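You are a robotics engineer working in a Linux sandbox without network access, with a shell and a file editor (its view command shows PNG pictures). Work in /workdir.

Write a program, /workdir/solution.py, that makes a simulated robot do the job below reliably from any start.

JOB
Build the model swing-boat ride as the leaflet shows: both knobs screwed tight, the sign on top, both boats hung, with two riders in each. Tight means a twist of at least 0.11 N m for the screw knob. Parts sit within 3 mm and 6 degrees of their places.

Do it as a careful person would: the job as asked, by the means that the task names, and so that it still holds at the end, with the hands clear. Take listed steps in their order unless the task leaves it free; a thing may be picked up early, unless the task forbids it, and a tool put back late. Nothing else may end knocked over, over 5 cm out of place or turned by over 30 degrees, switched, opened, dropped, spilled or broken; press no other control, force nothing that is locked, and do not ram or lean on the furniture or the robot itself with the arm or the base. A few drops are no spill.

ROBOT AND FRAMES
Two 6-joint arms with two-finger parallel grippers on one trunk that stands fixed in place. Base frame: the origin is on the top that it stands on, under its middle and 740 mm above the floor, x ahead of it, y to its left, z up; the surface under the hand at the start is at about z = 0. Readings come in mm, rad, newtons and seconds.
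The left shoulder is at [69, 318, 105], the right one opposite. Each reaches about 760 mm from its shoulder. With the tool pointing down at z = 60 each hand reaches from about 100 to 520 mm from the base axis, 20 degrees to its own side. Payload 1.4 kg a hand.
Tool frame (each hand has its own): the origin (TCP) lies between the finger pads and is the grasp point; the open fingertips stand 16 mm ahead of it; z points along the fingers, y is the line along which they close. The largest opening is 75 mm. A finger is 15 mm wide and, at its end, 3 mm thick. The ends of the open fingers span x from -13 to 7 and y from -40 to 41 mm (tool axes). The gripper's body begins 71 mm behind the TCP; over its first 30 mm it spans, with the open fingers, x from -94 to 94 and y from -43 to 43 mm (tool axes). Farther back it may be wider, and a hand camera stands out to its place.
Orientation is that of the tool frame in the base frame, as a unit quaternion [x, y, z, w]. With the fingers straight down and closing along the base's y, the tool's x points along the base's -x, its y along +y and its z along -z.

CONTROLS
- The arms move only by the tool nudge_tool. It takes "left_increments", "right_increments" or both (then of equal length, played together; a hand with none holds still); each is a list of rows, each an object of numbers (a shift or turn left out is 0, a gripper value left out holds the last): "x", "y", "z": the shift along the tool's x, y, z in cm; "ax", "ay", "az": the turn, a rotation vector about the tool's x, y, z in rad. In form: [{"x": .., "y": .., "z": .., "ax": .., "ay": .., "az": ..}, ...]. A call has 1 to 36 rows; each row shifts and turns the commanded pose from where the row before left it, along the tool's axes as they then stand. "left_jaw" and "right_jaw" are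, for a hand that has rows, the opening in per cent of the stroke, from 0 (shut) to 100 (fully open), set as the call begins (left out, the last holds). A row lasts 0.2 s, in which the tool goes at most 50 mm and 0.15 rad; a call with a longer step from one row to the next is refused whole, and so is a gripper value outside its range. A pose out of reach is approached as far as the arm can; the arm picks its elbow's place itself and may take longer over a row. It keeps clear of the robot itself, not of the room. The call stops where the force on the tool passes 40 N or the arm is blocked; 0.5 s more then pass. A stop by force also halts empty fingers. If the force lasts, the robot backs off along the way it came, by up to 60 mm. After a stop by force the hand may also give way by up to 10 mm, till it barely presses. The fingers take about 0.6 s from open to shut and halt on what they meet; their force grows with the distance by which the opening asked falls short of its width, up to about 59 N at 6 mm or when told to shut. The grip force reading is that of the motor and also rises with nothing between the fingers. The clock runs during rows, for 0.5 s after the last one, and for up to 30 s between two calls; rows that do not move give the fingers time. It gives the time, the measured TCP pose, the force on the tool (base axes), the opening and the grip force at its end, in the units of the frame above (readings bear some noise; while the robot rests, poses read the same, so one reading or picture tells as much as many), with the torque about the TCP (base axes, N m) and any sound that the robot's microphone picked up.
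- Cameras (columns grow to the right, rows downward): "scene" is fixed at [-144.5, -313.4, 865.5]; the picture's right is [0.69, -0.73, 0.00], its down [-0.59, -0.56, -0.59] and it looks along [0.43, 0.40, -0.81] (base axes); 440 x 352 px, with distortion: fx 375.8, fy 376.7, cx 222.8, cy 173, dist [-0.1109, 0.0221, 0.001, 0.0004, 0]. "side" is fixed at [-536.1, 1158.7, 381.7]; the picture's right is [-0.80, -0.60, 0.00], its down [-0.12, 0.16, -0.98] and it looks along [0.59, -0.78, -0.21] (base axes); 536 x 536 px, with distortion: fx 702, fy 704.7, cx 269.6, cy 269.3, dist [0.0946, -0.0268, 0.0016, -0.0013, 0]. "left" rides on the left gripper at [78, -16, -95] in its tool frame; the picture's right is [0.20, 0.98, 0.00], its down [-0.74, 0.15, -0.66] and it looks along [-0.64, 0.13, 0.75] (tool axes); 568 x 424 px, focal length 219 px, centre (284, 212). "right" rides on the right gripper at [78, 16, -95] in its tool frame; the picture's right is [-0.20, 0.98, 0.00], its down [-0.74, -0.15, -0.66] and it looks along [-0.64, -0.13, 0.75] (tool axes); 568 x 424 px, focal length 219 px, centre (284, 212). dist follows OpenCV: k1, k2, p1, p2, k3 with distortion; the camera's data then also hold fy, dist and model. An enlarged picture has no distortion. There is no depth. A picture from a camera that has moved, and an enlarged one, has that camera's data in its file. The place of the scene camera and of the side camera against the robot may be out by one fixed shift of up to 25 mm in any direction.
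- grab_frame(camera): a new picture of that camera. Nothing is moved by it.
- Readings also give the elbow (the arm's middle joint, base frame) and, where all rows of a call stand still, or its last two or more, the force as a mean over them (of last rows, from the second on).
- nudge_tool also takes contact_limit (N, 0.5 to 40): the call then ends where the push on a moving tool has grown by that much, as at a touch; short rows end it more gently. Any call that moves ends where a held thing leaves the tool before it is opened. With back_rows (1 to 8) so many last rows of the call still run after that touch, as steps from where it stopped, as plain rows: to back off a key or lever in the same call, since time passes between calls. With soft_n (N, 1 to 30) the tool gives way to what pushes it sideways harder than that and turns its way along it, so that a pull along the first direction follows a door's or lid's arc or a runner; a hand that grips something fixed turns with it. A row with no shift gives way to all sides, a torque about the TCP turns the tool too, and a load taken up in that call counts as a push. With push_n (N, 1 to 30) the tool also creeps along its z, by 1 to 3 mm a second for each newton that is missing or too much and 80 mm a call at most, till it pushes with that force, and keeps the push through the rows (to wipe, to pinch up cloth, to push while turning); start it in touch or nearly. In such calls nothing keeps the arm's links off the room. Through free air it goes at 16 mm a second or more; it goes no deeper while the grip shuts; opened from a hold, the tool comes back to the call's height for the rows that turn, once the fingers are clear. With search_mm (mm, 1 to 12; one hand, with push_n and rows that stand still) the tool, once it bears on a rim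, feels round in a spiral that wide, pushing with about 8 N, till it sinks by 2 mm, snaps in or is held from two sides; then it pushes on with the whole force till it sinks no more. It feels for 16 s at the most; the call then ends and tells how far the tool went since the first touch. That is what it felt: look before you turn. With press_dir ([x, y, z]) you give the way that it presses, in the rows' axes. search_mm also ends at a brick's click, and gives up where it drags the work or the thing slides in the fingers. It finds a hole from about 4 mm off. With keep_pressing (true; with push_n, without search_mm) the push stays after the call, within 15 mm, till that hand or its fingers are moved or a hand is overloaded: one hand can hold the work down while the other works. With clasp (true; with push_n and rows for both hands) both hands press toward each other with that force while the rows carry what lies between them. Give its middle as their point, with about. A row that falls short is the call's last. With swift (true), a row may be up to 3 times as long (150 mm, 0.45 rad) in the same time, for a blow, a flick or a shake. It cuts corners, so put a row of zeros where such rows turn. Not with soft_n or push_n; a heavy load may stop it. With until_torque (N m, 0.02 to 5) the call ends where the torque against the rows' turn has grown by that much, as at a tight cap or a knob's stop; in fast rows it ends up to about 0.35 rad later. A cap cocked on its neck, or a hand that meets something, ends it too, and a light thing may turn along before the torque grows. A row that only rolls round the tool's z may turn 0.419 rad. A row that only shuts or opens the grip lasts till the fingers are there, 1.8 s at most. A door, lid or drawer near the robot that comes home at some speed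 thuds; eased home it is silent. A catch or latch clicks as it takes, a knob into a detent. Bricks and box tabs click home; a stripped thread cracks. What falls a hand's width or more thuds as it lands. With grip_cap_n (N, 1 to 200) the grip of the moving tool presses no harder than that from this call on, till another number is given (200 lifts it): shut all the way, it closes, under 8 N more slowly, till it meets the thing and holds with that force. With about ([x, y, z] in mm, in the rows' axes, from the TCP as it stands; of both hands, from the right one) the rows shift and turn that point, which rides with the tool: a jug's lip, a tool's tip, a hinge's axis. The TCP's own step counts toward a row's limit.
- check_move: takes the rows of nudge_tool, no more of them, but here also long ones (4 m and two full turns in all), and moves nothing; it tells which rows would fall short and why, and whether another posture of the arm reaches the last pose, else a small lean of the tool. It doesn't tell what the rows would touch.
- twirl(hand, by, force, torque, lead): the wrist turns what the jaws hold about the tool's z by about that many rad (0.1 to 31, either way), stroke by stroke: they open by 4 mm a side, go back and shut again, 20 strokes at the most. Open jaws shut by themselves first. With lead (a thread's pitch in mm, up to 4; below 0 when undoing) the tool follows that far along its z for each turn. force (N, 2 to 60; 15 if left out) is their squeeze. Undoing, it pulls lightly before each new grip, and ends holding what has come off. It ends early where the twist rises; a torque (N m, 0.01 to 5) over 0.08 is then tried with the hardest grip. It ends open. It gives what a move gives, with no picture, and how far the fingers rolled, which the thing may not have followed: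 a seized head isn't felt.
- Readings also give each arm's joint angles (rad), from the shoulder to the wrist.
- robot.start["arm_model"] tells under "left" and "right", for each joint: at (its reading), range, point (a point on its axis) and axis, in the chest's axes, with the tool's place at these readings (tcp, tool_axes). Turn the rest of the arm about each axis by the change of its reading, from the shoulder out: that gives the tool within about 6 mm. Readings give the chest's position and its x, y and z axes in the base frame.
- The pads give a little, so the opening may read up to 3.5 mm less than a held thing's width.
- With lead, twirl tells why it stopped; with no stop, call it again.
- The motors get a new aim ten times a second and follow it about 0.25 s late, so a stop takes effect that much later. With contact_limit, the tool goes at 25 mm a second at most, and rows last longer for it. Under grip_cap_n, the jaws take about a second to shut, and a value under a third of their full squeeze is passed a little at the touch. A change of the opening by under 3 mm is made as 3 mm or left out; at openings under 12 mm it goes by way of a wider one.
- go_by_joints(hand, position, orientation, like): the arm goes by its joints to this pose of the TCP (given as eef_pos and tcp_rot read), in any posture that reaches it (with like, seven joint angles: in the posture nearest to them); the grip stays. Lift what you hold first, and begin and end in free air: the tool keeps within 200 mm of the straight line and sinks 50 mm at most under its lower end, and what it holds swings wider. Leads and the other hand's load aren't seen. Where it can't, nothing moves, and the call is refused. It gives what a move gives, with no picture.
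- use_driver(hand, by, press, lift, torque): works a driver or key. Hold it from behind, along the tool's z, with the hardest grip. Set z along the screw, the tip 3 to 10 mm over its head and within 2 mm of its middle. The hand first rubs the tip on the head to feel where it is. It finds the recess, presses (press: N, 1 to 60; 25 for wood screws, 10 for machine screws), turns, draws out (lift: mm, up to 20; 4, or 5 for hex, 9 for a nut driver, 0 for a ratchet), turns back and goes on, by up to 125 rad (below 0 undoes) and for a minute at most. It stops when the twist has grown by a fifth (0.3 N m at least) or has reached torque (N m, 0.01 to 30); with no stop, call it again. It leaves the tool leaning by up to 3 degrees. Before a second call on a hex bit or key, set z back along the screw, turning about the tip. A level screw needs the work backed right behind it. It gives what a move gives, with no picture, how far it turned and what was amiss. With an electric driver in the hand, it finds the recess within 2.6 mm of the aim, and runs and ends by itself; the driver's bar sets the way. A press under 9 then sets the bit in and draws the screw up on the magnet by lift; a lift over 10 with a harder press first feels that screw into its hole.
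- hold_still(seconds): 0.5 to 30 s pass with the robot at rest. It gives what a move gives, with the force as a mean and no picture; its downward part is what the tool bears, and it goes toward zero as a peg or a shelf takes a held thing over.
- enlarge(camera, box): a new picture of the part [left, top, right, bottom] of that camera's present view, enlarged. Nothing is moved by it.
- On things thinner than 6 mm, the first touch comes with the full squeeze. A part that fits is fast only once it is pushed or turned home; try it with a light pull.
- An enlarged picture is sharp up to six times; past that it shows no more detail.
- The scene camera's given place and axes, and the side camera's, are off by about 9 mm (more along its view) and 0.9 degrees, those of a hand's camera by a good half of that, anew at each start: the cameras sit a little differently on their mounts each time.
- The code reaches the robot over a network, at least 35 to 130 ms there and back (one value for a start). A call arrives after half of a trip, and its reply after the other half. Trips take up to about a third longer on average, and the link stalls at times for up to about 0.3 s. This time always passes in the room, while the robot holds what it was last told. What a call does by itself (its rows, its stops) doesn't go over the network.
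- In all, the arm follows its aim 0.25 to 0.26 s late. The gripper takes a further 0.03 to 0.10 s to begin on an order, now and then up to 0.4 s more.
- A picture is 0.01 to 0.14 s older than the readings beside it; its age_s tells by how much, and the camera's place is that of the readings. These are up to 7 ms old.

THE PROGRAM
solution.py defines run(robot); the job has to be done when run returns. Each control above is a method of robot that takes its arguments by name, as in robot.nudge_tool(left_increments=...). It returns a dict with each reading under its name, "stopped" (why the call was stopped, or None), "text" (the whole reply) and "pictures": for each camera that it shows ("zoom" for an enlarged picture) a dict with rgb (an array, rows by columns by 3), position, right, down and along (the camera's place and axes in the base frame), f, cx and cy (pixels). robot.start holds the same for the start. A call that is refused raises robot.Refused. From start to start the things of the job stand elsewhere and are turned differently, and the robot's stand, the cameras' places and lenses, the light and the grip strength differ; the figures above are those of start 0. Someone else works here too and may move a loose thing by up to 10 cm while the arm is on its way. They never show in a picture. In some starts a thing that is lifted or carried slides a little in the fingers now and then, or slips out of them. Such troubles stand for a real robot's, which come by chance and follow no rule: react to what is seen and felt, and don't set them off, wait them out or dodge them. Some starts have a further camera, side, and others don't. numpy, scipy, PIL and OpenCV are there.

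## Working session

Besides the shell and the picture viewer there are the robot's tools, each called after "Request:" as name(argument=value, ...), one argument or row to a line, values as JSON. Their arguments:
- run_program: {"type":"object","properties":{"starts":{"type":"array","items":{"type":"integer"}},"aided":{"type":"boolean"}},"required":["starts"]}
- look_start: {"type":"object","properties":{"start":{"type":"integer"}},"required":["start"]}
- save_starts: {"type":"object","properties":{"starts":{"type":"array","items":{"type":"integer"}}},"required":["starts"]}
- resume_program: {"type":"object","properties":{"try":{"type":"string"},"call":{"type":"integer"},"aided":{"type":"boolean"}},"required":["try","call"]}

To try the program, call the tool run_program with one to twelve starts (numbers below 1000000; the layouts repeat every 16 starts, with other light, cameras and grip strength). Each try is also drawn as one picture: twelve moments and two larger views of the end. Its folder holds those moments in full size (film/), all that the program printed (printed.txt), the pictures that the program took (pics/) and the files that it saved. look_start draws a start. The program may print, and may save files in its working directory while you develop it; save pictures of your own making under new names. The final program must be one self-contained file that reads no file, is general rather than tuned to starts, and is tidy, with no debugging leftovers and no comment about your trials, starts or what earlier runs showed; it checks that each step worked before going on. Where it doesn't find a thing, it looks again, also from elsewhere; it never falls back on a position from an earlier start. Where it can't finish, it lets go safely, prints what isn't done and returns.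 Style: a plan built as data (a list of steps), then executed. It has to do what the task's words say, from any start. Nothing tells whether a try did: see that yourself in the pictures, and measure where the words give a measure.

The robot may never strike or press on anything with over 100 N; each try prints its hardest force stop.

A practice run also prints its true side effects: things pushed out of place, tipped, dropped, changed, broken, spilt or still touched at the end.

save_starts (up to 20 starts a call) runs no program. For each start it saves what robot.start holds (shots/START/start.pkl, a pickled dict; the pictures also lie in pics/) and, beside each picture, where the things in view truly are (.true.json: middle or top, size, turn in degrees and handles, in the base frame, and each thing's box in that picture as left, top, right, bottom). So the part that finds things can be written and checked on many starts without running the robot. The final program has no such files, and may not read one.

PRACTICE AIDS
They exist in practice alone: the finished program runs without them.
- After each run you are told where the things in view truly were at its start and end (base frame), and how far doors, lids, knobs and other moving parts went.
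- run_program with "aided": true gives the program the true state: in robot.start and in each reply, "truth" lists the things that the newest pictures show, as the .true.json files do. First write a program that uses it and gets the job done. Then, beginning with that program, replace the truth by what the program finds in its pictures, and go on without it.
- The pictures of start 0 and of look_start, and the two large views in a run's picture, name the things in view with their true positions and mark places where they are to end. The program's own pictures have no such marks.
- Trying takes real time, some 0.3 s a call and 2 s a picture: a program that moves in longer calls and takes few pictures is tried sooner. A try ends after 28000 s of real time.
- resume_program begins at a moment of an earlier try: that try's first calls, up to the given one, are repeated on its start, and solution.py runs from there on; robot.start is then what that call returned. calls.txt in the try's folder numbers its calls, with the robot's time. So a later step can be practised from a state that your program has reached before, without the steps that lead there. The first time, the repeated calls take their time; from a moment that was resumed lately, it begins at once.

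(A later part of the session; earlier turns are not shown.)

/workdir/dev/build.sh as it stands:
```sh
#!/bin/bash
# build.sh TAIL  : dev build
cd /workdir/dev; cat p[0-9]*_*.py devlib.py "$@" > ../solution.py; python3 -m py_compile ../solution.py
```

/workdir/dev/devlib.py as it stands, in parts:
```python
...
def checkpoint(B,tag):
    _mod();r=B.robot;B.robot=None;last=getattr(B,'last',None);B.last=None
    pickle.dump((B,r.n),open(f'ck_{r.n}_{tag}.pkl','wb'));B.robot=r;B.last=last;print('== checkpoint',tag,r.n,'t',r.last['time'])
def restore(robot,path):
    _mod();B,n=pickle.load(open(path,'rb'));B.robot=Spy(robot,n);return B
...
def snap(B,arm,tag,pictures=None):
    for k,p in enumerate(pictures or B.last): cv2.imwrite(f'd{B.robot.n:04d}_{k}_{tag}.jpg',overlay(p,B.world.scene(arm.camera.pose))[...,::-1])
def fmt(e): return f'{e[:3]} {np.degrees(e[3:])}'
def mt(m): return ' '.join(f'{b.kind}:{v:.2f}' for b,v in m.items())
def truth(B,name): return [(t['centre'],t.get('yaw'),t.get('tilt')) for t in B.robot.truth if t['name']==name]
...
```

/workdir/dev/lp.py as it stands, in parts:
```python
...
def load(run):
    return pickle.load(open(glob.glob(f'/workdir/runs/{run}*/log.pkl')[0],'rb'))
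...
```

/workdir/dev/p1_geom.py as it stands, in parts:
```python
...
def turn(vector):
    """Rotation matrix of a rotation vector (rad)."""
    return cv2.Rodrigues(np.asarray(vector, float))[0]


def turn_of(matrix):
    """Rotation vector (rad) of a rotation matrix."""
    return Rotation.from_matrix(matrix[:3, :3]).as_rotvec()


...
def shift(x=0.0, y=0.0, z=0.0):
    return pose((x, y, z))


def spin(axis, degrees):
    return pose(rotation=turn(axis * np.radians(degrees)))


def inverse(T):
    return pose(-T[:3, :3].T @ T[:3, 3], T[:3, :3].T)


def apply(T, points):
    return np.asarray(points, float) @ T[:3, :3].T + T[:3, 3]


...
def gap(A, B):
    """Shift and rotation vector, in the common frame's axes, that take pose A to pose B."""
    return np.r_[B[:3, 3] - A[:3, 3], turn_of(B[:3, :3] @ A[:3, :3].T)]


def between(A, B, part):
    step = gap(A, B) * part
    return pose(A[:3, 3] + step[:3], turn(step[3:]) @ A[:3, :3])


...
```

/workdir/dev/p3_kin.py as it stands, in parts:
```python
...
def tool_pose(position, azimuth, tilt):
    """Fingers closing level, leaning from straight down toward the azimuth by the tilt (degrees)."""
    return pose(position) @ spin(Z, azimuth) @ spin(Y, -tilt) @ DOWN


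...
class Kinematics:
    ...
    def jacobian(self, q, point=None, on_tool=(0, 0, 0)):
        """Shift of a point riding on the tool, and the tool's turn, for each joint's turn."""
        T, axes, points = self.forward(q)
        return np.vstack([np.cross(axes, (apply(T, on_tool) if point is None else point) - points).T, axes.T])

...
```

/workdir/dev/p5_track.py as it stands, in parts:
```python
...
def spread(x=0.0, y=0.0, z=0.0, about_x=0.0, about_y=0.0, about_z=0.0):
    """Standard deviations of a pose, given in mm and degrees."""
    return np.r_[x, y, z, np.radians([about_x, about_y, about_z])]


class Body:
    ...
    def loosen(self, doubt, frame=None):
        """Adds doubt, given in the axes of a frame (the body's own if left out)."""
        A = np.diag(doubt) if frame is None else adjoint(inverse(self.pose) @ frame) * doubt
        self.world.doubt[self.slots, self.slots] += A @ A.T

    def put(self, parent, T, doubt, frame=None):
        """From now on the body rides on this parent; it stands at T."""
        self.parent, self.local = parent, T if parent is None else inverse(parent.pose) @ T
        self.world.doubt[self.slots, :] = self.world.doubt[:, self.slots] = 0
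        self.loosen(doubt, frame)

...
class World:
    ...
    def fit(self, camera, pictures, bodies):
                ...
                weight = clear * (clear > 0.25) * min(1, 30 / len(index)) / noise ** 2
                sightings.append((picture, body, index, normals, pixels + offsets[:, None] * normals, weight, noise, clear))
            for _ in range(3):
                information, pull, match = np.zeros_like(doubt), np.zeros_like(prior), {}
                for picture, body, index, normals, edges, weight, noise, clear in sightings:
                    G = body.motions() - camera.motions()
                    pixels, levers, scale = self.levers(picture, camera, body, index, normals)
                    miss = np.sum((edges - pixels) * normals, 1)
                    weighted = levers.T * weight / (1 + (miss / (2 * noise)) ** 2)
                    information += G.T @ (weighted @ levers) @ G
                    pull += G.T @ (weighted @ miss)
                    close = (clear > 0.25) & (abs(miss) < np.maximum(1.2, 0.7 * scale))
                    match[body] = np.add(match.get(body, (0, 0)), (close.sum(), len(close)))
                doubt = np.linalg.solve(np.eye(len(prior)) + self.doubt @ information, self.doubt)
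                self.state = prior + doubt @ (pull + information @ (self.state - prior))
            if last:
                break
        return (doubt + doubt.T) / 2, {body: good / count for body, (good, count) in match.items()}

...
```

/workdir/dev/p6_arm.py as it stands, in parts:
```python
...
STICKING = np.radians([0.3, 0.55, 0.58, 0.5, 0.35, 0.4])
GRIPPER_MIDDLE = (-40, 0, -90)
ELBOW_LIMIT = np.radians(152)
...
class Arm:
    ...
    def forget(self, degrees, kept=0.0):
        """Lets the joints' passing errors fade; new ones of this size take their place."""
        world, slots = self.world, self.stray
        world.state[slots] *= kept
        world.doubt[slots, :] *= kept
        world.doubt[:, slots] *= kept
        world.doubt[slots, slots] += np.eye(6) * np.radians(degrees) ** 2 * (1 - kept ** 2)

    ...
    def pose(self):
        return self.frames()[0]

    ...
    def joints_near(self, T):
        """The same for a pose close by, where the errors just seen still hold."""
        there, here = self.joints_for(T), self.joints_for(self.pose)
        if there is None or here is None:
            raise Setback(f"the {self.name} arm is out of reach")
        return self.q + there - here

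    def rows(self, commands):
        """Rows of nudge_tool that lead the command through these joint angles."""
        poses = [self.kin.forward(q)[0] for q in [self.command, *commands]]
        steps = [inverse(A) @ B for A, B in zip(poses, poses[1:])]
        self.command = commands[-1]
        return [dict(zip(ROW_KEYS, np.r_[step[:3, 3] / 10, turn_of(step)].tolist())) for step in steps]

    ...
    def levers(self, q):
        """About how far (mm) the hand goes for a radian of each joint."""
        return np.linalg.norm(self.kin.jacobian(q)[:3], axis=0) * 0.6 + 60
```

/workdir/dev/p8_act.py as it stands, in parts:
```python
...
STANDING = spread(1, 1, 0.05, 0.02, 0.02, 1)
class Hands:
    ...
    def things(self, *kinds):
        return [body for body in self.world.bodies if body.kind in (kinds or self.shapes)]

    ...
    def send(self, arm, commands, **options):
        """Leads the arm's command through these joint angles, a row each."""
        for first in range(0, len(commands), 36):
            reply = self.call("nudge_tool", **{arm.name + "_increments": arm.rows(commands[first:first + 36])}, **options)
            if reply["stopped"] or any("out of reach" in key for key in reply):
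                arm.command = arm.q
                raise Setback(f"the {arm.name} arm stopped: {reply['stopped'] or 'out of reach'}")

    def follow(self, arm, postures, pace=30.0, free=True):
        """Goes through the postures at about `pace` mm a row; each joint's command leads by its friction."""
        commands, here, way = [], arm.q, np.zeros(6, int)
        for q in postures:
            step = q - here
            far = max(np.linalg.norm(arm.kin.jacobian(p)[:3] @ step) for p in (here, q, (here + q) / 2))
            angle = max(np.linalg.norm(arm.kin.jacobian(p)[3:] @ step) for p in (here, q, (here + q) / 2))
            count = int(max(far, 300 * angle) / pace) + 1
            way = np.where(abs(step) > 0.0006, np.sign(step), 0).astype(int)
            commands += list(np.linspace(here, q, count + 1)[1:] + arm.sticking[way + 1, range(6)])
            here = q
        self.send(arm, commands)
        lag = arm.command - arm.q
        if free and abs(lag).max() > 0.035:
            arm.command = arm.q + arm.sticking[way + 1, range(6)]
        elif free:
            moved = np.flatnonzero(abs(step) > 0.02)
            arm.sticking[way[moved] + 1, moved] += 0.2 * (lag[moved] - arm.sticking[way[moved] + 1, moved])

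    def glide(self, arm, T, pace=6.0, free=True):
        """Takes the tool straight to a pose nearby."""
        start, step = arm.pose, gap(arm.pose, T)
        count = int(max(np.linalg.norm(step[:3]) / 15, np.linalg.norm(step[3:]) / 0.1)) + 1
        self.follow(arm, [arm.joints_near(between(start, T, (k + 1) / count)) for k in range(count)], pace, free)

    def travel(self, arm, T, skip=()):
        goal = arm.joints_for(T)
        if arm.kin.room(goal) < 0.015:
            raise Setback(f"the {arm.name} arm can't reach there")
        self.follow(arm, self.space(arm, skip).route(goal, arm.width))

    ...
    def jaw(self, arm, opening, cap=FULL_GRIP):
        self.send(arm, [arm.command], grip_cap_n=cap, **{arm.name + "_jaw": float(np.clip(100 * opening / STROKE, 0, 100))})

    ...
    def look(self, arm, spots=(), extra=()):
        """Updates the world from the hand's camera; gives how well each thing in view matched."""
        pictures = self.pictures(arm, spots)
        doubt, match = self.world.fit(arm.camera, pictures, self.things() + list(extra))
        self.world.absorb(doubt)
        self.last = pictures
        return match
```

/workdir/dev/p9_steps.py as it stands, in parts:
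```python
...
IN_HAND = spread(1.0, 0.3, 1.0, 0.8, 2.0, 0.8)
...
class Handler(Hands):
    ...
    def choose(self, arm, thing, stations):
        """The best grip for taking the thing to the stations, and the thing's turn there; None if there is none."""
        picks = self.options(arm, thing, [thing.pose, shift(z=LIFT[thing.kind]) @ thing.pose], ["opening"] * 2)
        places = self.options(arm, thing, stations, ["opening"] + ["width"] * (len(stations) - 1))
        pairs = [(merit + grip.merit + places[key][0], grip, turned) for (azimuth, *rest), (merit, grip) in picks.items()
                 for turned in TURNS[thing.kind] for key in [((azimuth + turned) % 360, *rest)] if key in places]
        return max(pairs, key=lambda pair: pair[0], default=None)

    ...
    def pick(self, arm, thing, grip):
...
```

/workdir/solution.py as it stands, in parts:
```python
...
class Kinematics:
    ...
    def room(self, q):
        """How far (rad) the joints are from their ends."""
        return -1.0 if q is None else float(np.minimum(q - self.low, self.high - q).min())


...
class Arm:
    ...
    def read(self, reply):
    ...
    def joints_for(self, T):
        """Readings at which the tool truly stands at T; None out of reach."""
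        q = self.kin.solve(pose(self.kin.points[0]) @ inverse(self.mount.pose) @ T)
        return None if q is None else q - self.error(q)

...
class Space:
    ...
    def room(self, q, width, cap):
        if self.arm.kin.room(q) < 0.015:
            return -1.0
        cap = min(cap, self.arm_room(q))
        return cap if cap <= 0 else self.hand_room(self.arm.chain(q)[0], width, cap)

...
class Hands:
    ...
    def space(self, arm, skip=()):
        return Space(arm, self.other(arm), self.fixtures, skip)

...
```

Request:
resume_program(
  try="011_start0",
  call=55,
  aided=true,
)

```text
start 0: the program ran to its end; ended at 94 s after 6 calls; force stops 0; side effects: ride frame is still touched; picture: runs/012_start0/film.png
truly, at the start (base frame, mm): ride base middle [338.0, 174.0, 11.0], turned -79.0 degrees; a-frame middle [374.0, 496.0, 91.0], turned -100.0 degrees; a-frame middle [357.0, 398.0, 91.0], turned -100.0 degrees; cross beam middle [187.0, 499.0, 34.0], turned -100.0 degrees; swing boat middle [389.0, -34.0, 88.0], turned -85.0 degrees; swing boat middle [398.0, -134.0, 88.0], turned -85.0 degrees; rider doll middle [218.0, -35.0, 39.0], turned -85.0 degrees; rider doll middle [223.0, -90.0, 39.0], turned -85.0 degrees; rider doll middle [228.0, -145.0, 39.0], turned -85.0 degrees; rider doll middle [234.0, -199.0, 39.0], turned -85.0 degrees; ride sign middle [291.0, -114.0, 33.0], turned -85.0 degrees; screw knob middle [261.0, 516.0, 34.0], turned -100.0 degrees; screw knob middle [244.0, 418.0, 34.0], turned -100.0 degrees; frame board middle [295.0, 480.0, 14.0], turned -100.0 degrees; boat board middle [326.0, -111.0, 10.0], turned -85.0 degrees
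truly, at the end (base frame, mm): ride base middle [328.0, 169.0, 11.0], turned -62.0 degrees; a-frame middle [374.0, 496.0, 91.0], turned -100.0 degrees; a-frame middle [372.0, 80.0, 94.0], turned -62.0 degrees; cross beam middle [187.0, 499.0, 34.0], turned -100.0 degrees; swing boat middle [389.0, -34.0, 88.0], turned -85.0 degrees; swing boat middle [398.0, -134.0, 88.0], turned -85.0 degrees; rider doll middle [218.0, -35.0, 39.0], turned -85.0 degrees; rider doll middle [223.0, -90.0, 39.0], turned -85.0 degrees; rider doll middle [228.0, -145.0, 39.0], turned -85.0 degrees; rider doll middle [234.0, -199.0, 39.0], turned -85.0 degrees; ride sign middle [291.0, -114.0, 33.0], turned -85.0 degrees; screw knob middle [261.0, 516.0, 34.0], turned -100.0 degrees; screw knob middle [243.0, 418.0, 34.0], turned -100.0 degrees; boat board middle [326.0, -111.0, 10.0], turned -85.0 degrees; swing-boat ride leaflet middle [614.0, 174.0, 133.0], turned -91.0 degrees; frame board middle [295.0, 480.0, 14.0], turned -100.0 degrees
[ 2.16 -0.12 16.25] [ 0.23  0.05 -0.26]
shaken [ 1.8   0.28 15.99] [ 0.45  0.13 -0.26] F [ 6.5 -6.1  4.3] lag [-0.22  0.   -0.19  0.02 -0.17  0.05]
time: 94.0
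left_eef_pos: [370.4, 85.3, 138.3]
left_tcp_rot: [-0.229, 0.91, 0.085, 0.334]
left_contact_force: [4.5, -0.9, 12.7]
left_mean force: [-0.47, 0.04, 11.22]
left_torque: [0.2, 0.35, -0.11]
left_gripper_width: 11.2
left_finger_force: 59.2
left_joint angles: [0.794, 0.236, 0.0, 1.56, 1.117, 2.241, 1.208]
left_elbow: [117.1, 242.0, 362.0]
right_eef_pos: [218.5, -468.3, 258.7]
right_tcp_rot: [0.366, 0.886, -0.129, 0.256]
right_contact_force: [0.3, 0.2, -0.4]
right_mean force: [0.88, 0.25, -0.3]
right_torque: [-0.01, 0.07, -0.03]
right_gripper_width: 75.0
right_finger_force: 0.1
right_joint
[ 2.64 10.5  -2.12] [ 7.51 -1.15  0.69]
searched [-0.79  1.82 -0.76] [ 4.41 -0.44  0.05] F [ 4.5 -0.9 12.7] lag [ -3.89   3.74 -11.28   8.87  -7.56  -3.37]
[([374.0, 496.0, 91.0], -100.0, 0), ([372.0, 80.0, 94.0], -62.0, 2)] [([328.0, 169.0, 11.0], -62.0, 0)]
```

```bash
cd /workdir/dev; tail -8 ../runs/012_start0/calls.txt | cut -c1-200; cat > x4.py <<'EOF'
def run(robot):
    B=restore(robot,'/workdir/runs/011_start0/ck_55_low.pkl')
    L=B.arms[0];base=B.things('base')[0];fr=L.held
    goal=lambda:base.pose@shift(100,0,22)
    rel=lambda:fmt(gap(np.eye(4),inverse(goal())@fr.pose))
    def tau():
        r=B.robot.last;J=L.kin.jacobian(L.q);w=np.r_[np.array(r['left_contact_force'])/1000,r['left_torque']];return J.T@w
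    B.glide(L,goal()@shift(-8,0,17)@inverse(fr.local))
    q0=L.q.copy();T0=L.pose;D=[]
    qs=[L.joints_near(shift(z=-d)@T0) for d in (2,4,6,9,12,16,20,12,6,0,-3)]
    for q in qs:
        B.send(L,[q,q,q]);D.append((L.command-L.q,tau()));print(rel(),'F',L.force,'lag',np.degrees(L.command-L.q),'tau',tau())
    D=np.array(D);print([np.polyfit(D[:,0,j],D[:,1,j],1).round(2) for j in range(6)])
EOF
./build.sh x4.py
```

```text
54 71.7 s grab_frame
55 71.7 s enlarge
56 75.3 s nudge_tool
57 75.3 s grab_frame
58 75.4 s enlarge
59 94.0 s nudge_tool
60 94.1 s grab_frame
61 94.1 s enlarge
```

Request:
resume_program(
  try="011_start0",
  call=55,
  aided=true,
)

```text
start 0: the program ran to its end; ended at 85 s after 12 calls; force stops 0; side effects: ride frame is still touched; picture: runs/013_start0/film.png
truly, at the start (base frame, mm): ride base middle [338.0, 174.0, 11.0], turned -79.0 degrees; a-frame middle [374.0, 496.0, 91.0], turned -100.0 degrees; a-frame middle [357.0, 398.0, 91.0], turned -100.0 degrees; cross beam middle [187.0, 499.0, 34.0], turned -100.0 degrees; swing boat middle [389.0, -34.0, 88.0], turned -85.0 degrees; swing boat middle [398.0, -134.0, 88.0], turned -85.0 degrees; rider doll middle [218.0, -35.0, 39.0], turned -85.0 degrees; rider doll middle [223.0, -90.0, 39.0], turned -85.0 degrees; rider doll middle [228.0, -145.0, 39.0], turned -85.0 degrees; rider doll middle [234.0, -199.0, 39.0], turned -85.0 degrees; ride sign middle [291.0, -114.0, 33.0], turned -85.0 degrees; screw knob middle [261.0, 516.0, 34.0], turned -100.0 degrees; screw knob middle [244.0, 418.0, 34.0], turned -100.0 degrees; frame board middle [295.0, 480.0, 14.0], turned -100.0 degrees; boat board middle [326.0, -111.0, 10.0], turned -85.0 degrees
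truly, at the end (base frame, mm): ride base middle [323.0, 168.0, 11.0], turned -62.0 degrees; a-frame middle [374.0, 496.0, 91.0], turned -100.0 degrees; a-frame middle [365.0, 88.0, 114.0], turned -63.0 degrees; cross beam middle [187.0, 499.0, 34.0], turned -100.0 degrees; swing boat middle [389.0, -34.0, 88.0], turned -85.0 degrees; swing boat middle [398.0, -134.0, 88.0], turned -85.0 degrees; rider doll middle [218.0, -35.0, 39.0], turned -85.0 degrees; rider doll middle [223.0, -90.0, 39.0], turned -85.0 degrees; rider doll middle [228.0, -145.0, 39.0], turned -85.0 degrees; rider doll middle [234.0, -199.0, 39.0], turned -85.0 degrees; ride sign middle [291.0, -114.0, 33.0], turned -85.0 degrees; screw knob middle [261.0, 516.0, 34.0], turned -100.0 degrees; screw knob middle [243.0, 418.0, 34.0], turned -100.0 degrees; boat board middle [326.0, -111.0, 10.0], turned -85.0 degrees; swing-boat ride leaflet middle [614.0, 174.0, 133.0], turned -91.0 degrees; frame board middle [295.0, 480.0, 14.0], turned -100.0 degrees
[-8.4  -3.44 14.  ] [-0.26  0.37 -0.3 ] F [ 0.1 -0.3 -1.3] lag [-0.08  0.14  0.05 -0.12 -0.1   0.06] tau [ 0.05  0.47  0.31 -0.02 -0.08  0.03]
[-9.04 -4.17 13.26] [-0.37  0.55 -0.39] F [ 1.6 -2.   2.5] lag [-0.12  0.04  0.5  -0.64 -0.05  0.12] tau [ 0.27 -0.68 -1.15 -0.61  0.06  0.09]
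[-9.2  -3.98 12.99] [-0.33  0.55 -0.27] F [ 2.8 -3.4  3.9] lag [-0.17 -0.06  0.97 -1.17 -0.16 -0.11] tau [ 0.5  -1.   -1.84 -0.99  0.02  0.09]
[-9.32 -3.91 12.45] [-0.2   0.26 -0.36] F [ 3.7 -4.2  5.7] lag [-0.18  0.46  0.87 -1.11 -0.13  0.13] tau [ 0.57 -1.54 -2.58 -1.31  0.04  0.12]
[-9.2  -3.84 12.35] [-0.21  0.22 -0.26] F [ 3.4 -4.8  7.9] lag [-0.16  0.37  1.65 -1.82 -0.13  0.02] tau [ 0.78 -2.31 -3.24 -1.43  0.05  0.18]
[-9.13 -3.78 11.74] [-0.   -0.33 -0.26] F [ 1.8 -3.9  8. ] lag [-0.12  1.17  1.33 -1.69 -0.15 -0.02] tau [ 0.81 -2.38 -2.88 -0.99 -0.01  0.12]
[-8.8  -3.6  11.52] [ 0.17 -0.75 -0.32] F [ 1.6 -3.6 10.6] lag [-0.1   1.69  1.45 -1.87 -0.15  0.1 ] tau [ 0.74 -3.25 -3.54 -0.97  0.13  0.1 ]
[-8.9  -2.88 12.04] [ 0.31 -0.73 -0.3 ] F [-3.6  2.4  1.7] lag [-0.1   1.83 -0.45 -0.12 -0.3   0.11] tau [ 0.02 -0.75  0.46  1.   -0.01 -0.2 ]
[-8.59 -2.77 12.82] [ 0.14 -0.27 -0.28] F [-3.6  4.  -2.6] lag [-0.18  1.11 -0.73  0.32 -0.23  0.01] tau [-0.47  0.6   1.8   1.3   0.03 -0.22]
[-9.42 -3.3  16.14] [-0.06  0.16 -0.27] F [-3.2  5.1 -3.3] lag [-0.15  0.7  -0.74  0.24 -0.13  0.04] tau [-0.9   0.75  2.01  1.37  0.23 -0.23]
[-8.85 -3.13 18.7 ] [-0.    0.   -0.27] F [-2.5  2.9 -3.4] lag [-0.14  0.89 -1.03  0.57 -0.24  0.01] tau [-0.35  0.87  1.62  0.9   0.   -0.15]
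[array([101.07,   0.42]), array([-30.14,  -0.44]), array([-122.7 ,   -0.07]), array([63.3 ,  0.58]), array([12.7 ,  0.08]), array([-1.54, -0.01])]
```

```bash
cd /workdir/dev; cat > x5.py <<'EOF'
def run(robot):
    B=restore(robot,'/workdir/runs/011_start0/ck_55_low.pkl')
    L=B.arms[0];base=B.things('base')[0];fr=L.held
    goal=lambda:base.pose@shift(100,0,22)
    rng=np.random.default_rng(0)
    def see():
        return B.look(L,[(goal()[:3,3],60)])
    for trial in range(8):
        sx,sy=(1,-1)[trial%2],(1,-1)[trial//2%2];d=np.array([sx,sy,0.]);V=np.array([6*sx,30*sy,-14.])
        err=np.r_[rng.normal(0,.5,2),0]
        def at(inx,iny,z,tilt): return goal()@shift(*(V+err+[inx*sx,iny*sy,14+z]))@pose(rotation=turn(np.cross(Z,d)*np.radians(tilt)))@shift(*-V)
        def rel():
            E=inverse(goal())@fr.pose;v=apply(E,V)-V-[0,0,14];return f'{(v*[sx,sy,1]).round(1)} {np.degrees(turn_of(E)).round(1)}'
        go=lambda *a:B.follow(L,[L.joints_near(at(*a)@inverse(fr.local))],2.5,False)
        B.glide(L,at(-2.5,-4,4,5)@inverse(fr.local));see();B.glide(L,at(-2.5,-4,2,5)@inverse(fr.local));o=[rel()]
        for a in((-2.5,-4,-5,5),(5,-4,-6,5),(4,4,-10,4),(2,2,-15,1),(0,0,-22,0)):
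            go(*a);o.append(rel())
        L.forget(.3);fr.loosen(IN_HAND,L.pose);base.loosen(STANDING);see();print(*o,rel(),truth(B,'a-frame')[-1],truth(B,'ride base')[0][0],sep=' | ')
        B.glide(L,shift(z=22)@L.pose,3,False);L.forget(.3);fr.loosen(IN_HAND,L.pose);base.loosen(STANDING);see()
EOF
./build.sh x5.py
```

```text
(no output)
```

Request:
resume_program(
  try="011_start0",
  call=55,
  aided=true,
)

```text
start 0: the program crashed; ended at 132 s after 60 calls; force stops 0; side effects: ride frame is still touched; picture: runs/014_start0/film.png
truly, at the start (base frame, mm): ride base middle [338.0, 174.0, 11.0], turned -79.0 degrees; a-frame middle [374.0, 496.0, 91.0], turned -100.0 degrees; a-frame middle [357.0, 398.0, 91.0], turned -100.0 degrees; cross beam middle [187.0, 499.0, 34.0], turned -100.0 degrees; swing boat middle [389.0, -34.0, 88.0], turned -85.0 degrees; swing boat middle [398.0, -134.0, 88.0], turned -85.0 degrees; rider doll middle [218.0, -35.0, 39.0], turned -85.0 degrees; rider doll middle [223.0, -90.0, 39.0], turned -85.0 degrees; rider doll middle [228.0, -145.0, 39.0], turned -85.0 degrees; rider doll middle [234.0, -199.0, 39.0], turned -85.0 degrees; ride sign middle [291.0, -114.0, 33.0], turned -85.0 degrees; screw knob middle [261.0, 516.0, 34.0], turned -100.0 degrees; screw knob middle [244.0, 418.0, 34.0], turned -100.0 degrees; frame board middle [295.0, 480.0, 14.0], turned -100.0 degrees; boat board middle [326.0, -111.0, 10.0], turned -85.0 degrees
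truly, at the end (base frame, mm): ride base middle [323.0, 168.0, 11.0], turned -62.0 degrees; a-frame middle [374.0, 496.0, 91.0], turned -100.0 degrees; a-frame middle [374.0, 76.0, 115.0], turned -62.0 degrees; cross beam middle [187.0, 499.0, 34.0], turned -100.0 degrees; swing boat middle [389.0, -34.0, 88.0], turned -85.0 degrees; swing boat middle [398.0, -134.0, 88.0], turned -85.0 degrees; rider doll middle [218.0, -35.0, 39.0], turned -85.0 degrees; rider doll middle [223.0, -90.0, 39.0], turned -85.0 degrees; rider doll middle [228.0, -145.0, 39.0], turned -85.0 degrees; rider doll middle [234.0, -199.0, 39.0], turned -85.0 degrees; ride sign middle [291.0, -114.0, 33.0], turned -85.0 degrees; screw knob middle [261.0, 516.0, 34.0], turned -100.0 degrees; screw knob middle [243.0, 418.0, 34.0], turned -100.0 degrees; boat board middle [326.0, -111.0, 10.0], turned -85.0 degrees; swing-boat ride leaflet middle [614.0, 174.0, 133.0], turned -91.0 degrees; frame board middle [295.0, 480.0, 14.0], turned -100.0 degrees
[-3.5 -3.9  2. ] [-4.9  5.2  0.1] | [-3.9 -4.9 -1.8] [-5.1  5.3 -0. ] | [ 2.  -4.  -1.6] [-4.9  5.1 -0. ] | [-0.5 -2.4 -8.7] [-4.6  5.1 -0.2] | [ -0.1  -1.2 -14.2] [-1.6  1.3  0.1] | [  0.2  -1.2 -15.2] [ 0.2 -0.2  0.1] | [ -0.7   2.1 -13.2] [ 2.1  0.1 -0.6] | ([371.0, 81.0, 93.0], -63.0, 0) | [323.0, 168.0, 11.0]
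[-1.2 -4.9  0. ] [-5.4 -4.5  0.2] | [-0.3 -3.9 -5.8] [-5.2 -4.4  0.2] | [ 0.3 -4.6 -6.4] [-4.9 -5.2 -0.3] | [-0.3  1.6 -7.9] [-4.3 -4.7 -0.4] | [  0.    3.4 -11.7] [-0.6 -1.5  0.1] | [ -0.3   3.7 -12.9] [ 1.4 -0.5 -0.2] | [  0.6   5.5 -12. ] [ 2.  -0.3 -0.2] | ([372.0, 82.0, 95.0], -62.0, 2) | [323.0, 168.0, 11.0]
[-0.6 -3.   2.4] [4.9 4.7 0. ] | [-2.6 -3.2 -3.4] [ 5.   4.7 -0.2] | [ 0.2 -3.1 -3.6] [ 4.7  5.4 -0. ] | [-0.4 -2.9 -4.3] [5.1 4.2 0.1] | [ -1.   -3.4 -15.2] [ 2.2  1.7 -0.1] | [ -0.5  -4.9 -14.6] [ 1.4 -0.3 -0.2] | [ -0.9  -5.2 -14.2] [ 1.7 -0.2 -0.2] | ([373.0, 82.0, 95.0], -62.0, 3) | [323.0, 168.0, 11.0]
[-2.6 -3.5  1.4] [ 4.7 -5.   0.2] | [-1.8 -3.3 -4.4] [ 4.9 -4.6 -0.3] | [ 1.6 -4.5 -5. ] [ 5.2 -5.1 -0.3] | [ 1.  -2.7 -4.5] [ 5.  -4.8  0.5] | [  0.1  -3.5 -11.9] [ 2.4 -1.4 -0.1] | [  0.9  -4.3 -13.8] [ 1.5 -0.2 -0.2] | [  1.2  -4.8 -14.1] [ 1.6 -0.1 -0.2] | ([373.0, 82.0, 96.0], -62.0, 3) | [323.0, 168.0, 11.0]
   # 115 left hand out of reach, approached as far as the arm can row 1 (row 1: joint 4 at its end (1 is at the shoulder); short by 4.0 mm and 0.017 rad)
Traceback (most recent call last):
  File "solution.py", line 1057, in run
    B.glide(L,at(-2.5,-4,4,5)@inverse(fr.local));see();B.glide(L,at(-2.5,-4,2,5)@inverse(fr.local));o=[rel()]
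                                                       ~~~~~~~^^^^^^^^^^^^^^^^^^^^^^^^^^^^^^^^^^^^^
  File "solution.py", line 895, in glide
    self.follow(arm, [arm.joints_near(between(start, T, (k + 1) / count)) for k in range(count)], pace, free)
    ~~~~~~~~~~~^^^^^^^^^^^^^^^^^^^^^^^^^^^^^^^^^^^^^^^^^^^^^^^^^^^^^^^^^^^^^^^^^^^^^^^^^^^^^^^^^^^^^^^^^^^^^^
  File "solution.py", line 883, in follow
    self.send(arm, commands)
    ~~~~~~~~~^^^^^^^^^^^^^^^
  File "solution.py", line 870, in send
    raise Setback(f"the {arm.name} arm stopped: {reply['stopped'] or 'out of reach'}")
<run_path>.Setback: the left arm stopped: out of reach
```

```bash
cd /workdir/dev; cat > x4.py <<'EOF'
def run(robot):
    B=restore(robot,'/workdir/runs/011_start0/ck_19_survey.pkl')
    L=B.arms[0];B.jaw(L,0);D=[]
    def rec(tag):
        r=B.robot.last;J=L.kin.jacobian(L.q);w=np.r_[np.array(r['left_contact_force'])/1000,r['left_torque']]
        D.append((tag,L.command-L.q,J.T@w,L.q.copy(),L.kin.jacobian(L.q,None,(0,0,16)),L.pose))
    for pos,az,t in(((170,200,0),-40,25),((170,200,0),20,25)):
        T=tool_pose(pos,az,t)@shift(z=-16);B.travel(L,shift(z=30)@T);B.glide(L,shift(z=-3)@T);q0=L.q.copy()
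        J=L.kin.jacobian(q0,None,(0,0,16))[:3]/1000;K=np.array([80,80,80,30,10,10.])
        for F in [(0,0,-f) for f in(2,4,7,10,13,16)]+[(x,0,-16) for x in(2,4,6,3,0,-3,-6,-3,0)]+[(0,x,-16) for x in(2,4,6,3,0,-3,-6,-3,0)]+[(0,0,-f) for f in(13,10,7,4,2,0)]:
            q=q0+J.T@np.array(F)/K
            B.send(L,[(q+L.command)/2,q,q]);rec(F)
        B.glide(L,shift(z=30)@T)
    pickle.dump(D,open('D.pkl','wb'))
EOF
./build.sh x4.py
```

```text
(no output)
```

Request:
resume_program(
  try="011_start0",
  call=19,
  aided=true,
)

```text
start 0: the program crashed; ended at 39 s after 1 calls; force stops 0; side effects: none; picture: runs/015_start0/film.png
truly, at the start (base frame, mm): ride base middle [338.0, 174.0, 11.0], turned -79.0 degrees; a-frame middle [374.0, 496.0, 91.0], turned -100.0 degrees; a-frame middle [357.0, 398.0, 91.0], turned -100.0 degrees; cross beam middle [187.0, 499.0, 34.0], turned -100.0 degrees; swing boat middle [389.0, -34.0, 88.0], turned -85.0 degrees; swing boat middle [398.0, -134.0, 88.0], turned -85.0 degrees; rider doll middle [218.0, -35.0, 39.0], turned -85.0 degrees; rider doll middle [223.0, -90.0, 39.0], turned -85.0 degrees; rider doll middle [228.0, -145.0, 39.0], turned -85.0 degrees; rider doll middle [234.0, -199.0, 39.0], turned -85.0 degrees; ride sign middle [291.0, -114.0, 33.0], turned -85.0 degrees; screw knob middle [261.0, 516.0, 34.0], turned -100.0 degrees; screw knob middle [244.0, 418.0, 34.0], turned -100.0 degrees; frame board middle [295.0, 480.0, 14.0], turned -100.0 degrees; boat board middle [326.0, -111.0, 10.0], turned -85.0 degrees
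truly, at the end (base frame, mm): ride base middle [338.0, 174.0, 11.0], turned -79.0 degrees; a-frame middle [374.0, 496.0, 91.0], turned -100.0 degrees; a-frame middle [357.0, 398.0, 91.0], turned -100.0 degrees; cross beam middle [187.0, 499.0, 34.0], turned -100.0 degrees; swing boat middle [389.0, -34.0, 88.0], turned -85.0 degrees; swing boat middle [398.0, -134.0, 88.0], turned -85.0 degrees; rider doll middle [218.0, -35.0, 39.0], turned -85.0 degrees; rider doll middle [223.0, -90.0, 39.0], turned -85.0 degrees; rider doll middle [228.0, -145.0, 39.0], turned -85.0 degrees; rider doll middle [234.0, -199.0, 39.0], turned -85.0 degrees; ride sign middle [291.0, -114.0, 33.0], turned -85.0 degrees; screw knob middle [261.0, 516.0, 34.0], turned -100.0 degrees; screw knob middle [244.0, 418.0, 34.0], turned -100.0 degrees; frame board middle [295.0, 480.0, 14.0], turned -100.0 degrees; boat board middle [326.0, -111.0, 10.0], turned -85.0 degrees
Traceback (most recent call last):
  File "solution.py", line 1050, in run
    T=tool_pose(pos,az,t)@shift(z=-16);B.travel(L,shift(z=30)@T);B.glide(L,shift(z=-3)@T);q0=L.q.copy()
                                       ~~~~~~~~^^^^^^^^^^^^^^^^^
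  File "solution.py", line 900, in travel
    raise Setback(f"the {arm.name} arm can't reach there")
<run_path>.Setback: the left arm can't reach there
```

```bash
cd /workdir/runs/015_start0; python3 -c "
import pickle,numpy as np
np.set_printoptions(precision=2,suppress=True,linewidth=200)
D=pickle.load(open('D.pkl','rb'))
for d in D[:30:2]+D[30::2]: print(d[0],np.degrees(d[1]),d[2],(d[5]@[0,0,16,1])[:3])
L=np.array([d[1] for d in D]);T=np.array([d[2] for d in D])
for h in (slice(0,30),slice(30,60)): print([np.polyfit(L[h,j],T[h,j],1).round(2) for j in range(6)])
"
```

```text
Traceback (most recent call last):
  File "<string>", line 4, in <module>
    D=pickle.load(open('D.pkl','rb'))
                  ~~~~^^^^^^^^^^^^^^
FileNotFoundError: [Errno 2] No such file or directory: 'D.pkl'
```

```bash
cd /workdir/dev; sed -i 's/((170,200,0),-40,25),((170,200,0),20,25)/((220,60,0),-56,25),((220,60,0),-10,25)/' x4.py; sed -i 's/((220,60,0),-56,25),((220,60,0),-10,25)/((410,330,0),5,25),((410,330,0),60,25)/' x4.py; ./build.sh x4.py
python3 - <<'EOF'
exec(open('/workdir/dev/off.py').read())
import types
src=open('/workdir/solution.py').read();m=types.ModuleType('<run_path>');sys.modules['<run_path>']=m;exec(src,m.__dict__)
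B,n=pickle.load(open('/workdir/runs/011_start0/ck_19_survey.pkl','rb'))
L=B.arms[0];sp=B.space(L)
for pos in((410,330,0),(260,320,0),(230,110,0),(200,150,0)):
  for az,t in((5,25),(60,25),(-50,25),(-50,10),(0,15)):
    T=tool_pose(pos,az,t)@shift(z=-16);q=L.joints_for(shift(z=10)@T);print(pos,az,t,round(L.kin.room(q),2),sp.room(q,0,20) if q is not None else None)
EOF
```

```text
(410, 330, 0) 5 25 0.58 3.4717032665322023
(410, 330, 0) 60 25 0.74 0.9543305273608329
(410, 330, 0) -50 25 0.74 -1.4565956812048313
(410, 330, 0) -50 10 0.58 -3.149188603009253
(410, 330, 0) 0 15 0.78 3.502690287667974
(260, 320, 0) 5 25 0.06 -18.115484614363595
(260, 320, 0) 60 25 0.17 7.668381991459558
(260, 320, 0) -50 25 0.18 7.641949815650836
(260, 320, 0) -50 10 0.29 9.17633488241135
(260, 320, 0) 0 15 0.21 -2.330878264272883
(230, 110, 0) 5 25 0.32 7.682254051328918
(230, 110, 0) 60 25 0.04 7.672190401999057
(230, 110, 0) -50 25 0.21 7.675261045689414
(230, 110, 0) -50 10 0.47 9.19189588190132
(230, 110, 0) 0 15 0.41 8.679915730543446
(200, 150, 0) 5 25 0.15 7.668821050141087
(200, 150, 0) 60 25 0.04 7.657925861573585
(200, 150, 0) -50 25 0.06 -16.43289404175693
(200, 150, 0) -50 10 0.29 8.828641145063116
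(200, 150, 0) 0 15 0.24 8.666007232351383
```

```bash
cd /workdir/dev; sed -i 's/((410,330,0),5,25),((410,330,0),60,25)/((230,110,0),-50,10),((230,110,0),5,20)/' x4.py; ./build.sh x4.py
```

```text
(no output)
```

Request:
resume_program(
  try="011_start0",
  call=19,
  aided=true,
)

```text
start 0: the program ran to its end; ended at 123 s after 67 calls; force stops 0; side effects: none; picture: runs/016_start0/film.png
truly, at the start (base frame, mm): ride base middle [338.0, 174.0, 11.0], turned -79.0 degrees; a-frame middle [374.0, 496.0, 91.0], turned -100.0 degrees; a-frame middle [357.0, 398.0, 91.0], turned -100.0 degrees; cross beam middle [187.0, 499.0, 34.0], turned -100.0 degrees; swing boat middle [389.0, -34.0, 88.0], turned -85.0 degrees; swing boat middle [398.0, -134.0, 88.0], turned -85.0 degrees; rider doll middle [218.0, -35.0, 39.0], turned -85.0 degrees; rider doll middle [223.0, -90.0, 39.0], turned -85.0 degrees; rider doll middle [228.0, -145.0, 39.0], turned -85.0 degrees; rider doll middle [234.0, -199.0, 39.0], turned -85.0 degrees; ride sign middle [291.0, -114.0, 33.0], turned -85.0 degrees; screw knob middle [261.0, 516.0, 34.0], turned -100.0 degrees; screw knob middle [244.0, 418.0, 34.0], turned -100.0 degrees; frame board middle [295.0, 480.0, 14.0], turned -100.0 degrees; boat board middle [326.0, -111.0, 10.0], turned -85.0 degrees
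truly, at the end (base frame, mm): ride base middle [338.0, 174.0, 11.0], turned -79.0 degrees; a-frame middle [374.0, 496.0, 91.0], turned -100.0 degrees; a-frame middle [357.0, 398.0, 91.0], turned -100.0 degrees; cross beam middle [187.0, 499.0, 34.0], turned -100.0 degrees; swing boat middle [389.0, -34.0, 88.0], turned -85.0 degrees; swing boat middle [398.0, -134.0, 88.0], turned -85.0 degrees; rider doll middle [218.0, -35.0, 39.0], turned -85.0 degrees; rider doll middle [223.0, -90.0, 39.0], turned -85.0 degrees; rider doll middle [228.0, -145.0, 39.0], turned -85.0 degrees; rider doll middle [234.0, -199.0, 39.0], turned -85.0 degrees; ride sign middle [291.0, -114.0, 33.0], turned -85.0 degrees; screw knob middle [261.0, 516.0, 34.0], turned -100.0 degrees; screw knob middle [244.0, 418.0, 34.0], turned -100.0 degrees; boat board middle [326.0, -111.0, 10.0], turned -85.0 degrees; frame board middle [295.0, 480.0, 14.0], turned -100.0 degrees; swing-boat ride leaflet middle [614.0, 174.0, 133.0], turned -91.0 degrees
```

```bash
cd /workdir/runs/016_start0; python3 -c "
import pickle,numpy as np
np.set_printoptions(precision=2,suppress=True,linewidth=200)
D=pickle.load(open('D.pkl','rb'))
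for d in D[:30:2]+D[30::2]: print(d[0],np.degrees(d[1]),d[2],(d[5]@[0,0,16,1])[:3])
L=np.array([d[1] for d in D]);T=np.array([d[2] for d in D])
for h in (slice(0,30),slice(30,60)): print([np.polyfit(L[h,j],T[h,j],1).round(2) for j in range(6)])
"
```

```text
(0, 0, -2) [-0.02  0.35  0.31 -0.07  0.04 -0.03] [-0.13 -1.42 -1.48 -0.03  0.06  0.01] [228.61 110.74   1.7 ]
(0, 0, -7) [-0.05  1.38  0.82  0.07  0.06  0.01] [ 0.04 -2.22 -1.87  0.23 -0.05 -0.02] [228.38 110.8    1.31]
(0, 0, -13) [-0.07  2.35  1.71 -0.07  0.08 -0.05] [-0.08 -3.9  -4.   -0.09 -0.01 -0.02] [228.39 111.12   1.11]
(2, 0, -16) [-0.2   2.76  1.74 -0.72  1.51 -0.42] [ 0.25 -4.01 -2.67  1.06 -0.29  0.04] [228.93 111.45   0.94]
(6, 0, -16) [-0.68  2.44  1.15 -2.07  4.37 -1.24] [ 1.11 -3.62 -3.16  0.43 -0.73  0.26] [230.05 111.19   1.31]
(0, 0, -16) [ 0.02  2.87  2.12 -0.12  0.16  0.02] [-0.04 -4.22 -3.75  0.41  0.06  0.06] [228.79 111.64   1.02]
(-6, 0, -16) [ 0.71  3.12  3.21  1.68 -3.97  1.32] [-0.73 -4.88 -5.34 -0.42  0.64 -0.16] [226.71 111.14   0.95]
(0, 0, -16) [ 0.1   2.88  2.09 -0.06  0.27  0.09] [ 0.03 -3.94 -3.2   0.62  0.03  0.01] [227.85 110.48   1.16]
(0, 4, -16) [-0.24  3.07  2.83  1.4   2.82 -0.5 ] [ 0.52 -4.47 -4.15  0.19 -0.4   0.03] [229.25 111.57   0.99]
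(0, 3, -16) [-0.25  3.11  2.54  1.15  2.05 -0.36] [ 0.16 -4.91 -4.86 -0.09 -0.23  0.04] [229.49 112.28   0.77]
(0, -3, -16) [ 0.23  2.81  1.43 -1.03 -1.71  0.49] [-0.32 -3.51 -2.23  1.01  0.29 -0.06] [227.95 110.42   0.95]
(0, -3, -16) [ 0.23  2.81  1.43 -1.03 -1.71  0.49] [-0.06 -3.57 -2.68  0.84  0.11 -0.02] [227.46 110.23   0.95]
(0, 0, -13) [-0.1   2.4   1.64 -0.    0.19  0.07] [-0.21 -3.5  -3.52 -0.04  0.03  0.02] [228.25 110.53   1.27]
(0, 0, -7) [-0.09  1.54  0.64  0.24  0.13  0.11] [-0.06 -2.44 -1.94  0.44  0.01 -0.02] [228.17 110.73   1.25]
(0, 0, -2) [ 0.01  0.7  -0.06  0.35  0.14  0.09] [-0.15 -1.41 -0.84  0.51  0.04  0.01] [228.47 110.52   1.45]
(0, 0, -2) [ 0.08  0.34  0.4  -0.04 -0.04  0.07] [-0.22 -0.49 -0.73 -0.23  0.1  -0.03] [229.97 109.66   3.28]
(0, 0, -7) [ 0.01  1.13  1.25  0.08 -0.47 -0.11] [-0.05 -1.85 -2.43 -0.44  0.09  0.04] [229.6  109.96   2.73]
(0, 0, -13) [-0.06  2.03  2.36  0.22 -0.96 -0.05] [-0.22 -2.65 -2.19  0.3   0.16 -0.06] [229.73 109.7    2.84]
(2, 0, -16) [-0.16  2.4   2.54 -0.3   0.28 -0.04] [ 0.03 -3.44 -3.26  0.02  0.07 -0.02] [230.01 110.07   2.73]
(6, 0, -16) [-0.52  2.18  1.89 -1.53  3.38 -0.  ] [ 0.94 -2.35 -1.32  0.72 -0.56 -0.03] [230.66 110.01   2.88]
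(0, 0, -16) [ 0.07  2.38  3.04  0.06 -1.21 -0.16] [ 0.13 -3.47 -3.7  -0.27  0.04  0.04] [230.08 110.48   2.86]
(-6, 0, -16) [ 0.77  2.99  3.64  2.2  -5.63  0.05] [-0.91 -4.09 -4.67 -0.56  0.93 -0.01] [228.07 111.28   1.95]
(0, 0, -16) [-0.04  2.62  2.71  0.42 -1.16 -0.01] [-0.34 -3.11 -2.19  0.6   0.33 -0.12] [229.09 109.93   2.47]
(0, 4, -16) [-0.33  2.85  3.48  1.95  1.21 -0.77] [ 0.37 -3.13 -2.5   0.58 -0.15 -0.1 ] [230.22 111.33   2.48]
(0, 3, -16) [-0.16  2.64  3.44  1.49  0.59 -0.61] [ 0.58 -4.18 -4.25 -0.25 -0.24  0.15] [231.04 111.32   2.55]
(0, -3, -16) [ 0.24  2.36  2.23 -0.83 -3.02  0.62] [-0.53 -2.73 -1.53  0.92  0.51 -0.22] [228.87 109.65   2.3 ]
(0, -3, -16) [ 0.26  2.34  2.23 -0.8  -3.02  0.63] [-0.36 -3.25 -2.78  0.37  0.5  -0.13] [228.32 109.13   2.27]
(0, 0, -13) [ 0.16  2.06  2.29  0.29 -0.94 -0.05] [ 0.18 -3.12 -2.89  0.1  -0.05  0.06] [229.48 109.7    2.58]
(0, 0, -7) [-0.08  1.06  1.39 -0.03 -0.65 -0.19] [-0.47 -1.41 -0.74  0.43  0.37 -0.05] [229.8  109.09   3.29]
(0, 0, -2) [ 0.2   0.27  0.44 -0.11 -0.11 -0.04] [ 0.01 -0.5   0.05  0.45  0.11 -0.03] [229.99 109.3    3.22]
[array([-67.33,  -0.05]), array([-72.45,  -0.57]), array([-73.69,  -1.17]), array([-13.2 ,   0.26]), array([-8.94,  0.03]), array([-7.63, -0.01])]
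[array([-81.04,  -0.06]), array([-77.19,   0.01]), array([-68.86,   0.2 ]), array([-15.22,   0.15]), array([-9.36,  0.03]), array([-11.48,  -0.04])]
```

```bash
cd /workdir/dev; python3 - <<'EOF'
import re
s=open('p5_track.py').read()
old=s[s.index("                    weighted = levers.T * weight"):s.index("                    close = (clear")]
new='''                    trust = weight / (1 + (miss / (2 * noise)) ** 2)
                    swelling = trust / (trust.sum() + 1 / (0.3 ** 2 + (0.2 * scale.mean()) ** 2))
                    weighted = (levers - swelling @ levers).T * trust
                    information += G.T @ (weighted @ levers) @ G
                    pull += G.T @ (weighted @ miss)
'''
s=s.replace(old,new);open('p5_track.py','w').write(s)
s=open('p6_arm.py').read()
s=s.replace('GRIPPER_MIDDLE =','STIFFNESS = 1000 * np.array([80, 80, 80, 12, 10, 10])\nGRIPPER_MIDDLE =')
s=s.replace('''    def rows(self, commands):''','''    def lead(self, force, point):
        """How far the command has to lead the soft joints for a point riding on the tool to push with this force."""
        return force @ self.kin.jacobian(self.q, None, apply(inverse(self.pose), point))[:3] / STIFFNESS

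    def rows(self, commands):''')
open('p6_arm.py','w').write(s)
s=open('p8_act.py').read()
a=s.index("    def follow(");b=s.index("    def travel(")
s=s[:a]+'''    def steps(self, arm, postures, pace):
        """Commands through the postures at about `pace` mm a row; each joint's command leads by its friction."""
        commands, here = [], arm.q
        for q in postures:
            step = q - here
            rates = [arm.kin.jacobian(p) @ step for p in (here, q, (here + q) / 2)]
            far = max(max(np.linalg.norm(rate[:3]), 300 * np.linalg.norm(rate[3:])) for rate in rates)
            way = np.where(abs(step) > 0.0006, np.sign(step), 0).astype(int)
            commands += list(np.linspace(here, q, int(far / pace) + 2)[1:] + arm.sticking[way + 1, range(6)])
            here = q
        return commands, step, way

    def follow(self, arm, postures, pace=30.0, free=True):
        """Goes through the postures; in free air the lag at the end tells about the joints' friction."""
        commands, step, way = self.steps(arm, postures, pace)
        self.send(arm, commands)
        lag = arm.command - arm.q
        if free and abs(lag).max() > 0.035:
            arm.command = arm.q + arm.sticking[way + 1, range(6)]
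        elif free:
            moved = np.flatnonzero(abs(step) > 0.02)
            arm.sticking[way[moved] + 1, moved] += 0.2 * (lag[moved] - arm.sticking[way[moved] + 1, moved])

    def glide(self, arm, T, pace=6.0, free=True):
        """Takes the tool straight to a pose nearby."""
        start, step = arm.pose, gap(arm.pose, T)
        count = int(max(np.linalg.norm(step[:3]) / 15, np.linalg.norm(step[3:]) / 0.1)) + 1
        self.follow(arm, [arm.joints_near(between(start, T, (k + 1) / count)) for k in range(count)], pace, free)

'''+s[b:]
open('p8_act.py','w').write(s)
EOF
cat >> p9_steps.py <<'EOF'

    def carry(self, arm, T, pace=6.0, free=True):
        """Takes the held thing straight to a pose nearby."""
        self.glide(arm, T @ inverse(arm.held.local), pace, free)

    def watch(self, arm, point, radius, shaken=0.0):
        """Looks at a spot after a move in which the held thing may have slid or touched."""
        if arm.held:
            arm.held.loosen(IN_HAND * (0.3 + shaken), arm.pose)
        if shaken:
            arm.forget(0.2 * shaken)
            self.things("base")[0].loosen(STANDING * shaken)
        return self.look(arm, [(point, radius)])

    def press(self, arm, T, force):
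        """Quivers the held thing toward a pose while pushing it down, then eases off."""
        goal = arm.joints_near(T @ inverse(arm.held.local))
        lead = arm.lead(-force * Z, T[:3, 3])
        band = (arm.sticking[2] - arm.sticking[0]) / 2
        self.send(arm, [goal + part * lead + swing * band for part, swing in
                        ((0.3, 0), (0.6, 1.3), (1, 1.3), (1, -1.3), (1, -1.3), (1, 1.2), (1, 1.2), (1, -1), (1, -1), (1, 0))])

    def let_go(self, arm, opening, parent, doubt):
        thing, arm.held = arm.held, None
        self.send(arm, [(arm.command + arm.q) / 2, arm.q])
        thing.put(parent, thing.pose, doubt)
        self.jaw(arm, opening)
EOF
cat > x6.py <<'EOF'
def rel(thing,G): return fmt(gap(np.eye(4),inverse(G)@thing.pose))
def peg_in(B,L,place,half,depth,tilt,sx,sy,inset):
    th=L.held;d=np.array([sx,sy,0.]);V=np.array([half[0]*sx,half[1]*sy,-depth])
    def at(inx,iny,z,part): return place()@shift(*(V+[inx*sx,iny*sy,depth+z]))@pose(rotation=turn(np.cross(Z,d*[*tilt,0])*np.radians(part)))@shift(*-V)
    def low():
        E=inverse(place())@th.pose;v=apply(E,V)-V-[0,0,depth];return f'{(v*[sx,sy,1]).round(1)} {np.degrees(turn_of(E)).round(1)}'
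    B.carry(L,at(*inset,5,1));B.watch(L,place()[:3,3],50);B.carry(L,at(*inset,2,1));o=[low()]
    for a in((*inset,-4,1),(4,inset[1],-5,1),(3,3,-8,.8),(1,1,-depth,0)):
        B.follow(L,[L.joints_near(at(*a)@inverse(th.local))],2.5,False);o.append(low())
    B.press(L,place(),3);o.append(low());B.watch(L,place()[:3,3],50,1);print(*o,low(),sep=' | ')
def run(robot):
    B=restore(robot,'/workdir/runs/011_start0/ck_35_base.pkl')
    L=B.arms[0];base=B.things('base')[0]
    for fr,s in zip(B.things('frame'),(1,-1)):
        G=base.pose@shift(s*100,0,22)
        m,g,tn=B.choose(L,fr,[G,shift(z=25)@G]);print(m,g.azimuth,g.tilt,tn)
        m=B.pick(L,fr,g);print(mt(m),L.width,fmt(gap(inverse(g.pose),fr.local)))
        place=lambda:base.pose@shift(s*100,0,22)@spin(Z,tn)
        B.travel(L,shift(z=30)@place()@inverse(fr.local));B.watch(L,G[:3,3],60)
        peg_in(B,L,place,(6,30),14,(5,3),1,1,(-2.5,-4));print(truth(B,'a-frame'))
        B.let_go(L,g.opening,base,spread(1,2,2,2,1,1));B.glide(L,shift(z=45)@L.pose);m=B.look(L);print(mt(m),rel(fr,place()),truth(B,'a-frame'),truth(B,'ride base'))
        fr.put(base,place(),spread(.3,.3,.1,.1,.2,.3))
    checkpoint(B,'frames')
    bm=B.things('beam')[0];G=base.pose@shift(0,0,163)
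    m,g,tn=B.choose(L,bm,[G,shift(z=28)@G]);print(m,g.azimuth,g.tilt,tn)
    m=B.pick(L,bm,g);print(mt(m),L.width,fmt(gap(inverse(g.pose),bm.local)));snap(B,L,'held')
    place=lambda:base.pose@shift(0,0,163)@spin(Z,tn)
    B.travel(L,shift(z=36)@place()@inverse(bm.local));B.watch(L,G[:3,3],110);print(rel(bm,place()))
    B.carry(L,shift(z=25)@place());B.watch(L,G[:3,3],110);print(rel(bm,place()),tn);snap(B,L,'over');checkpoint(B,'beam')
EOF
./build.sh x6.py
```

```text
(no output)
```

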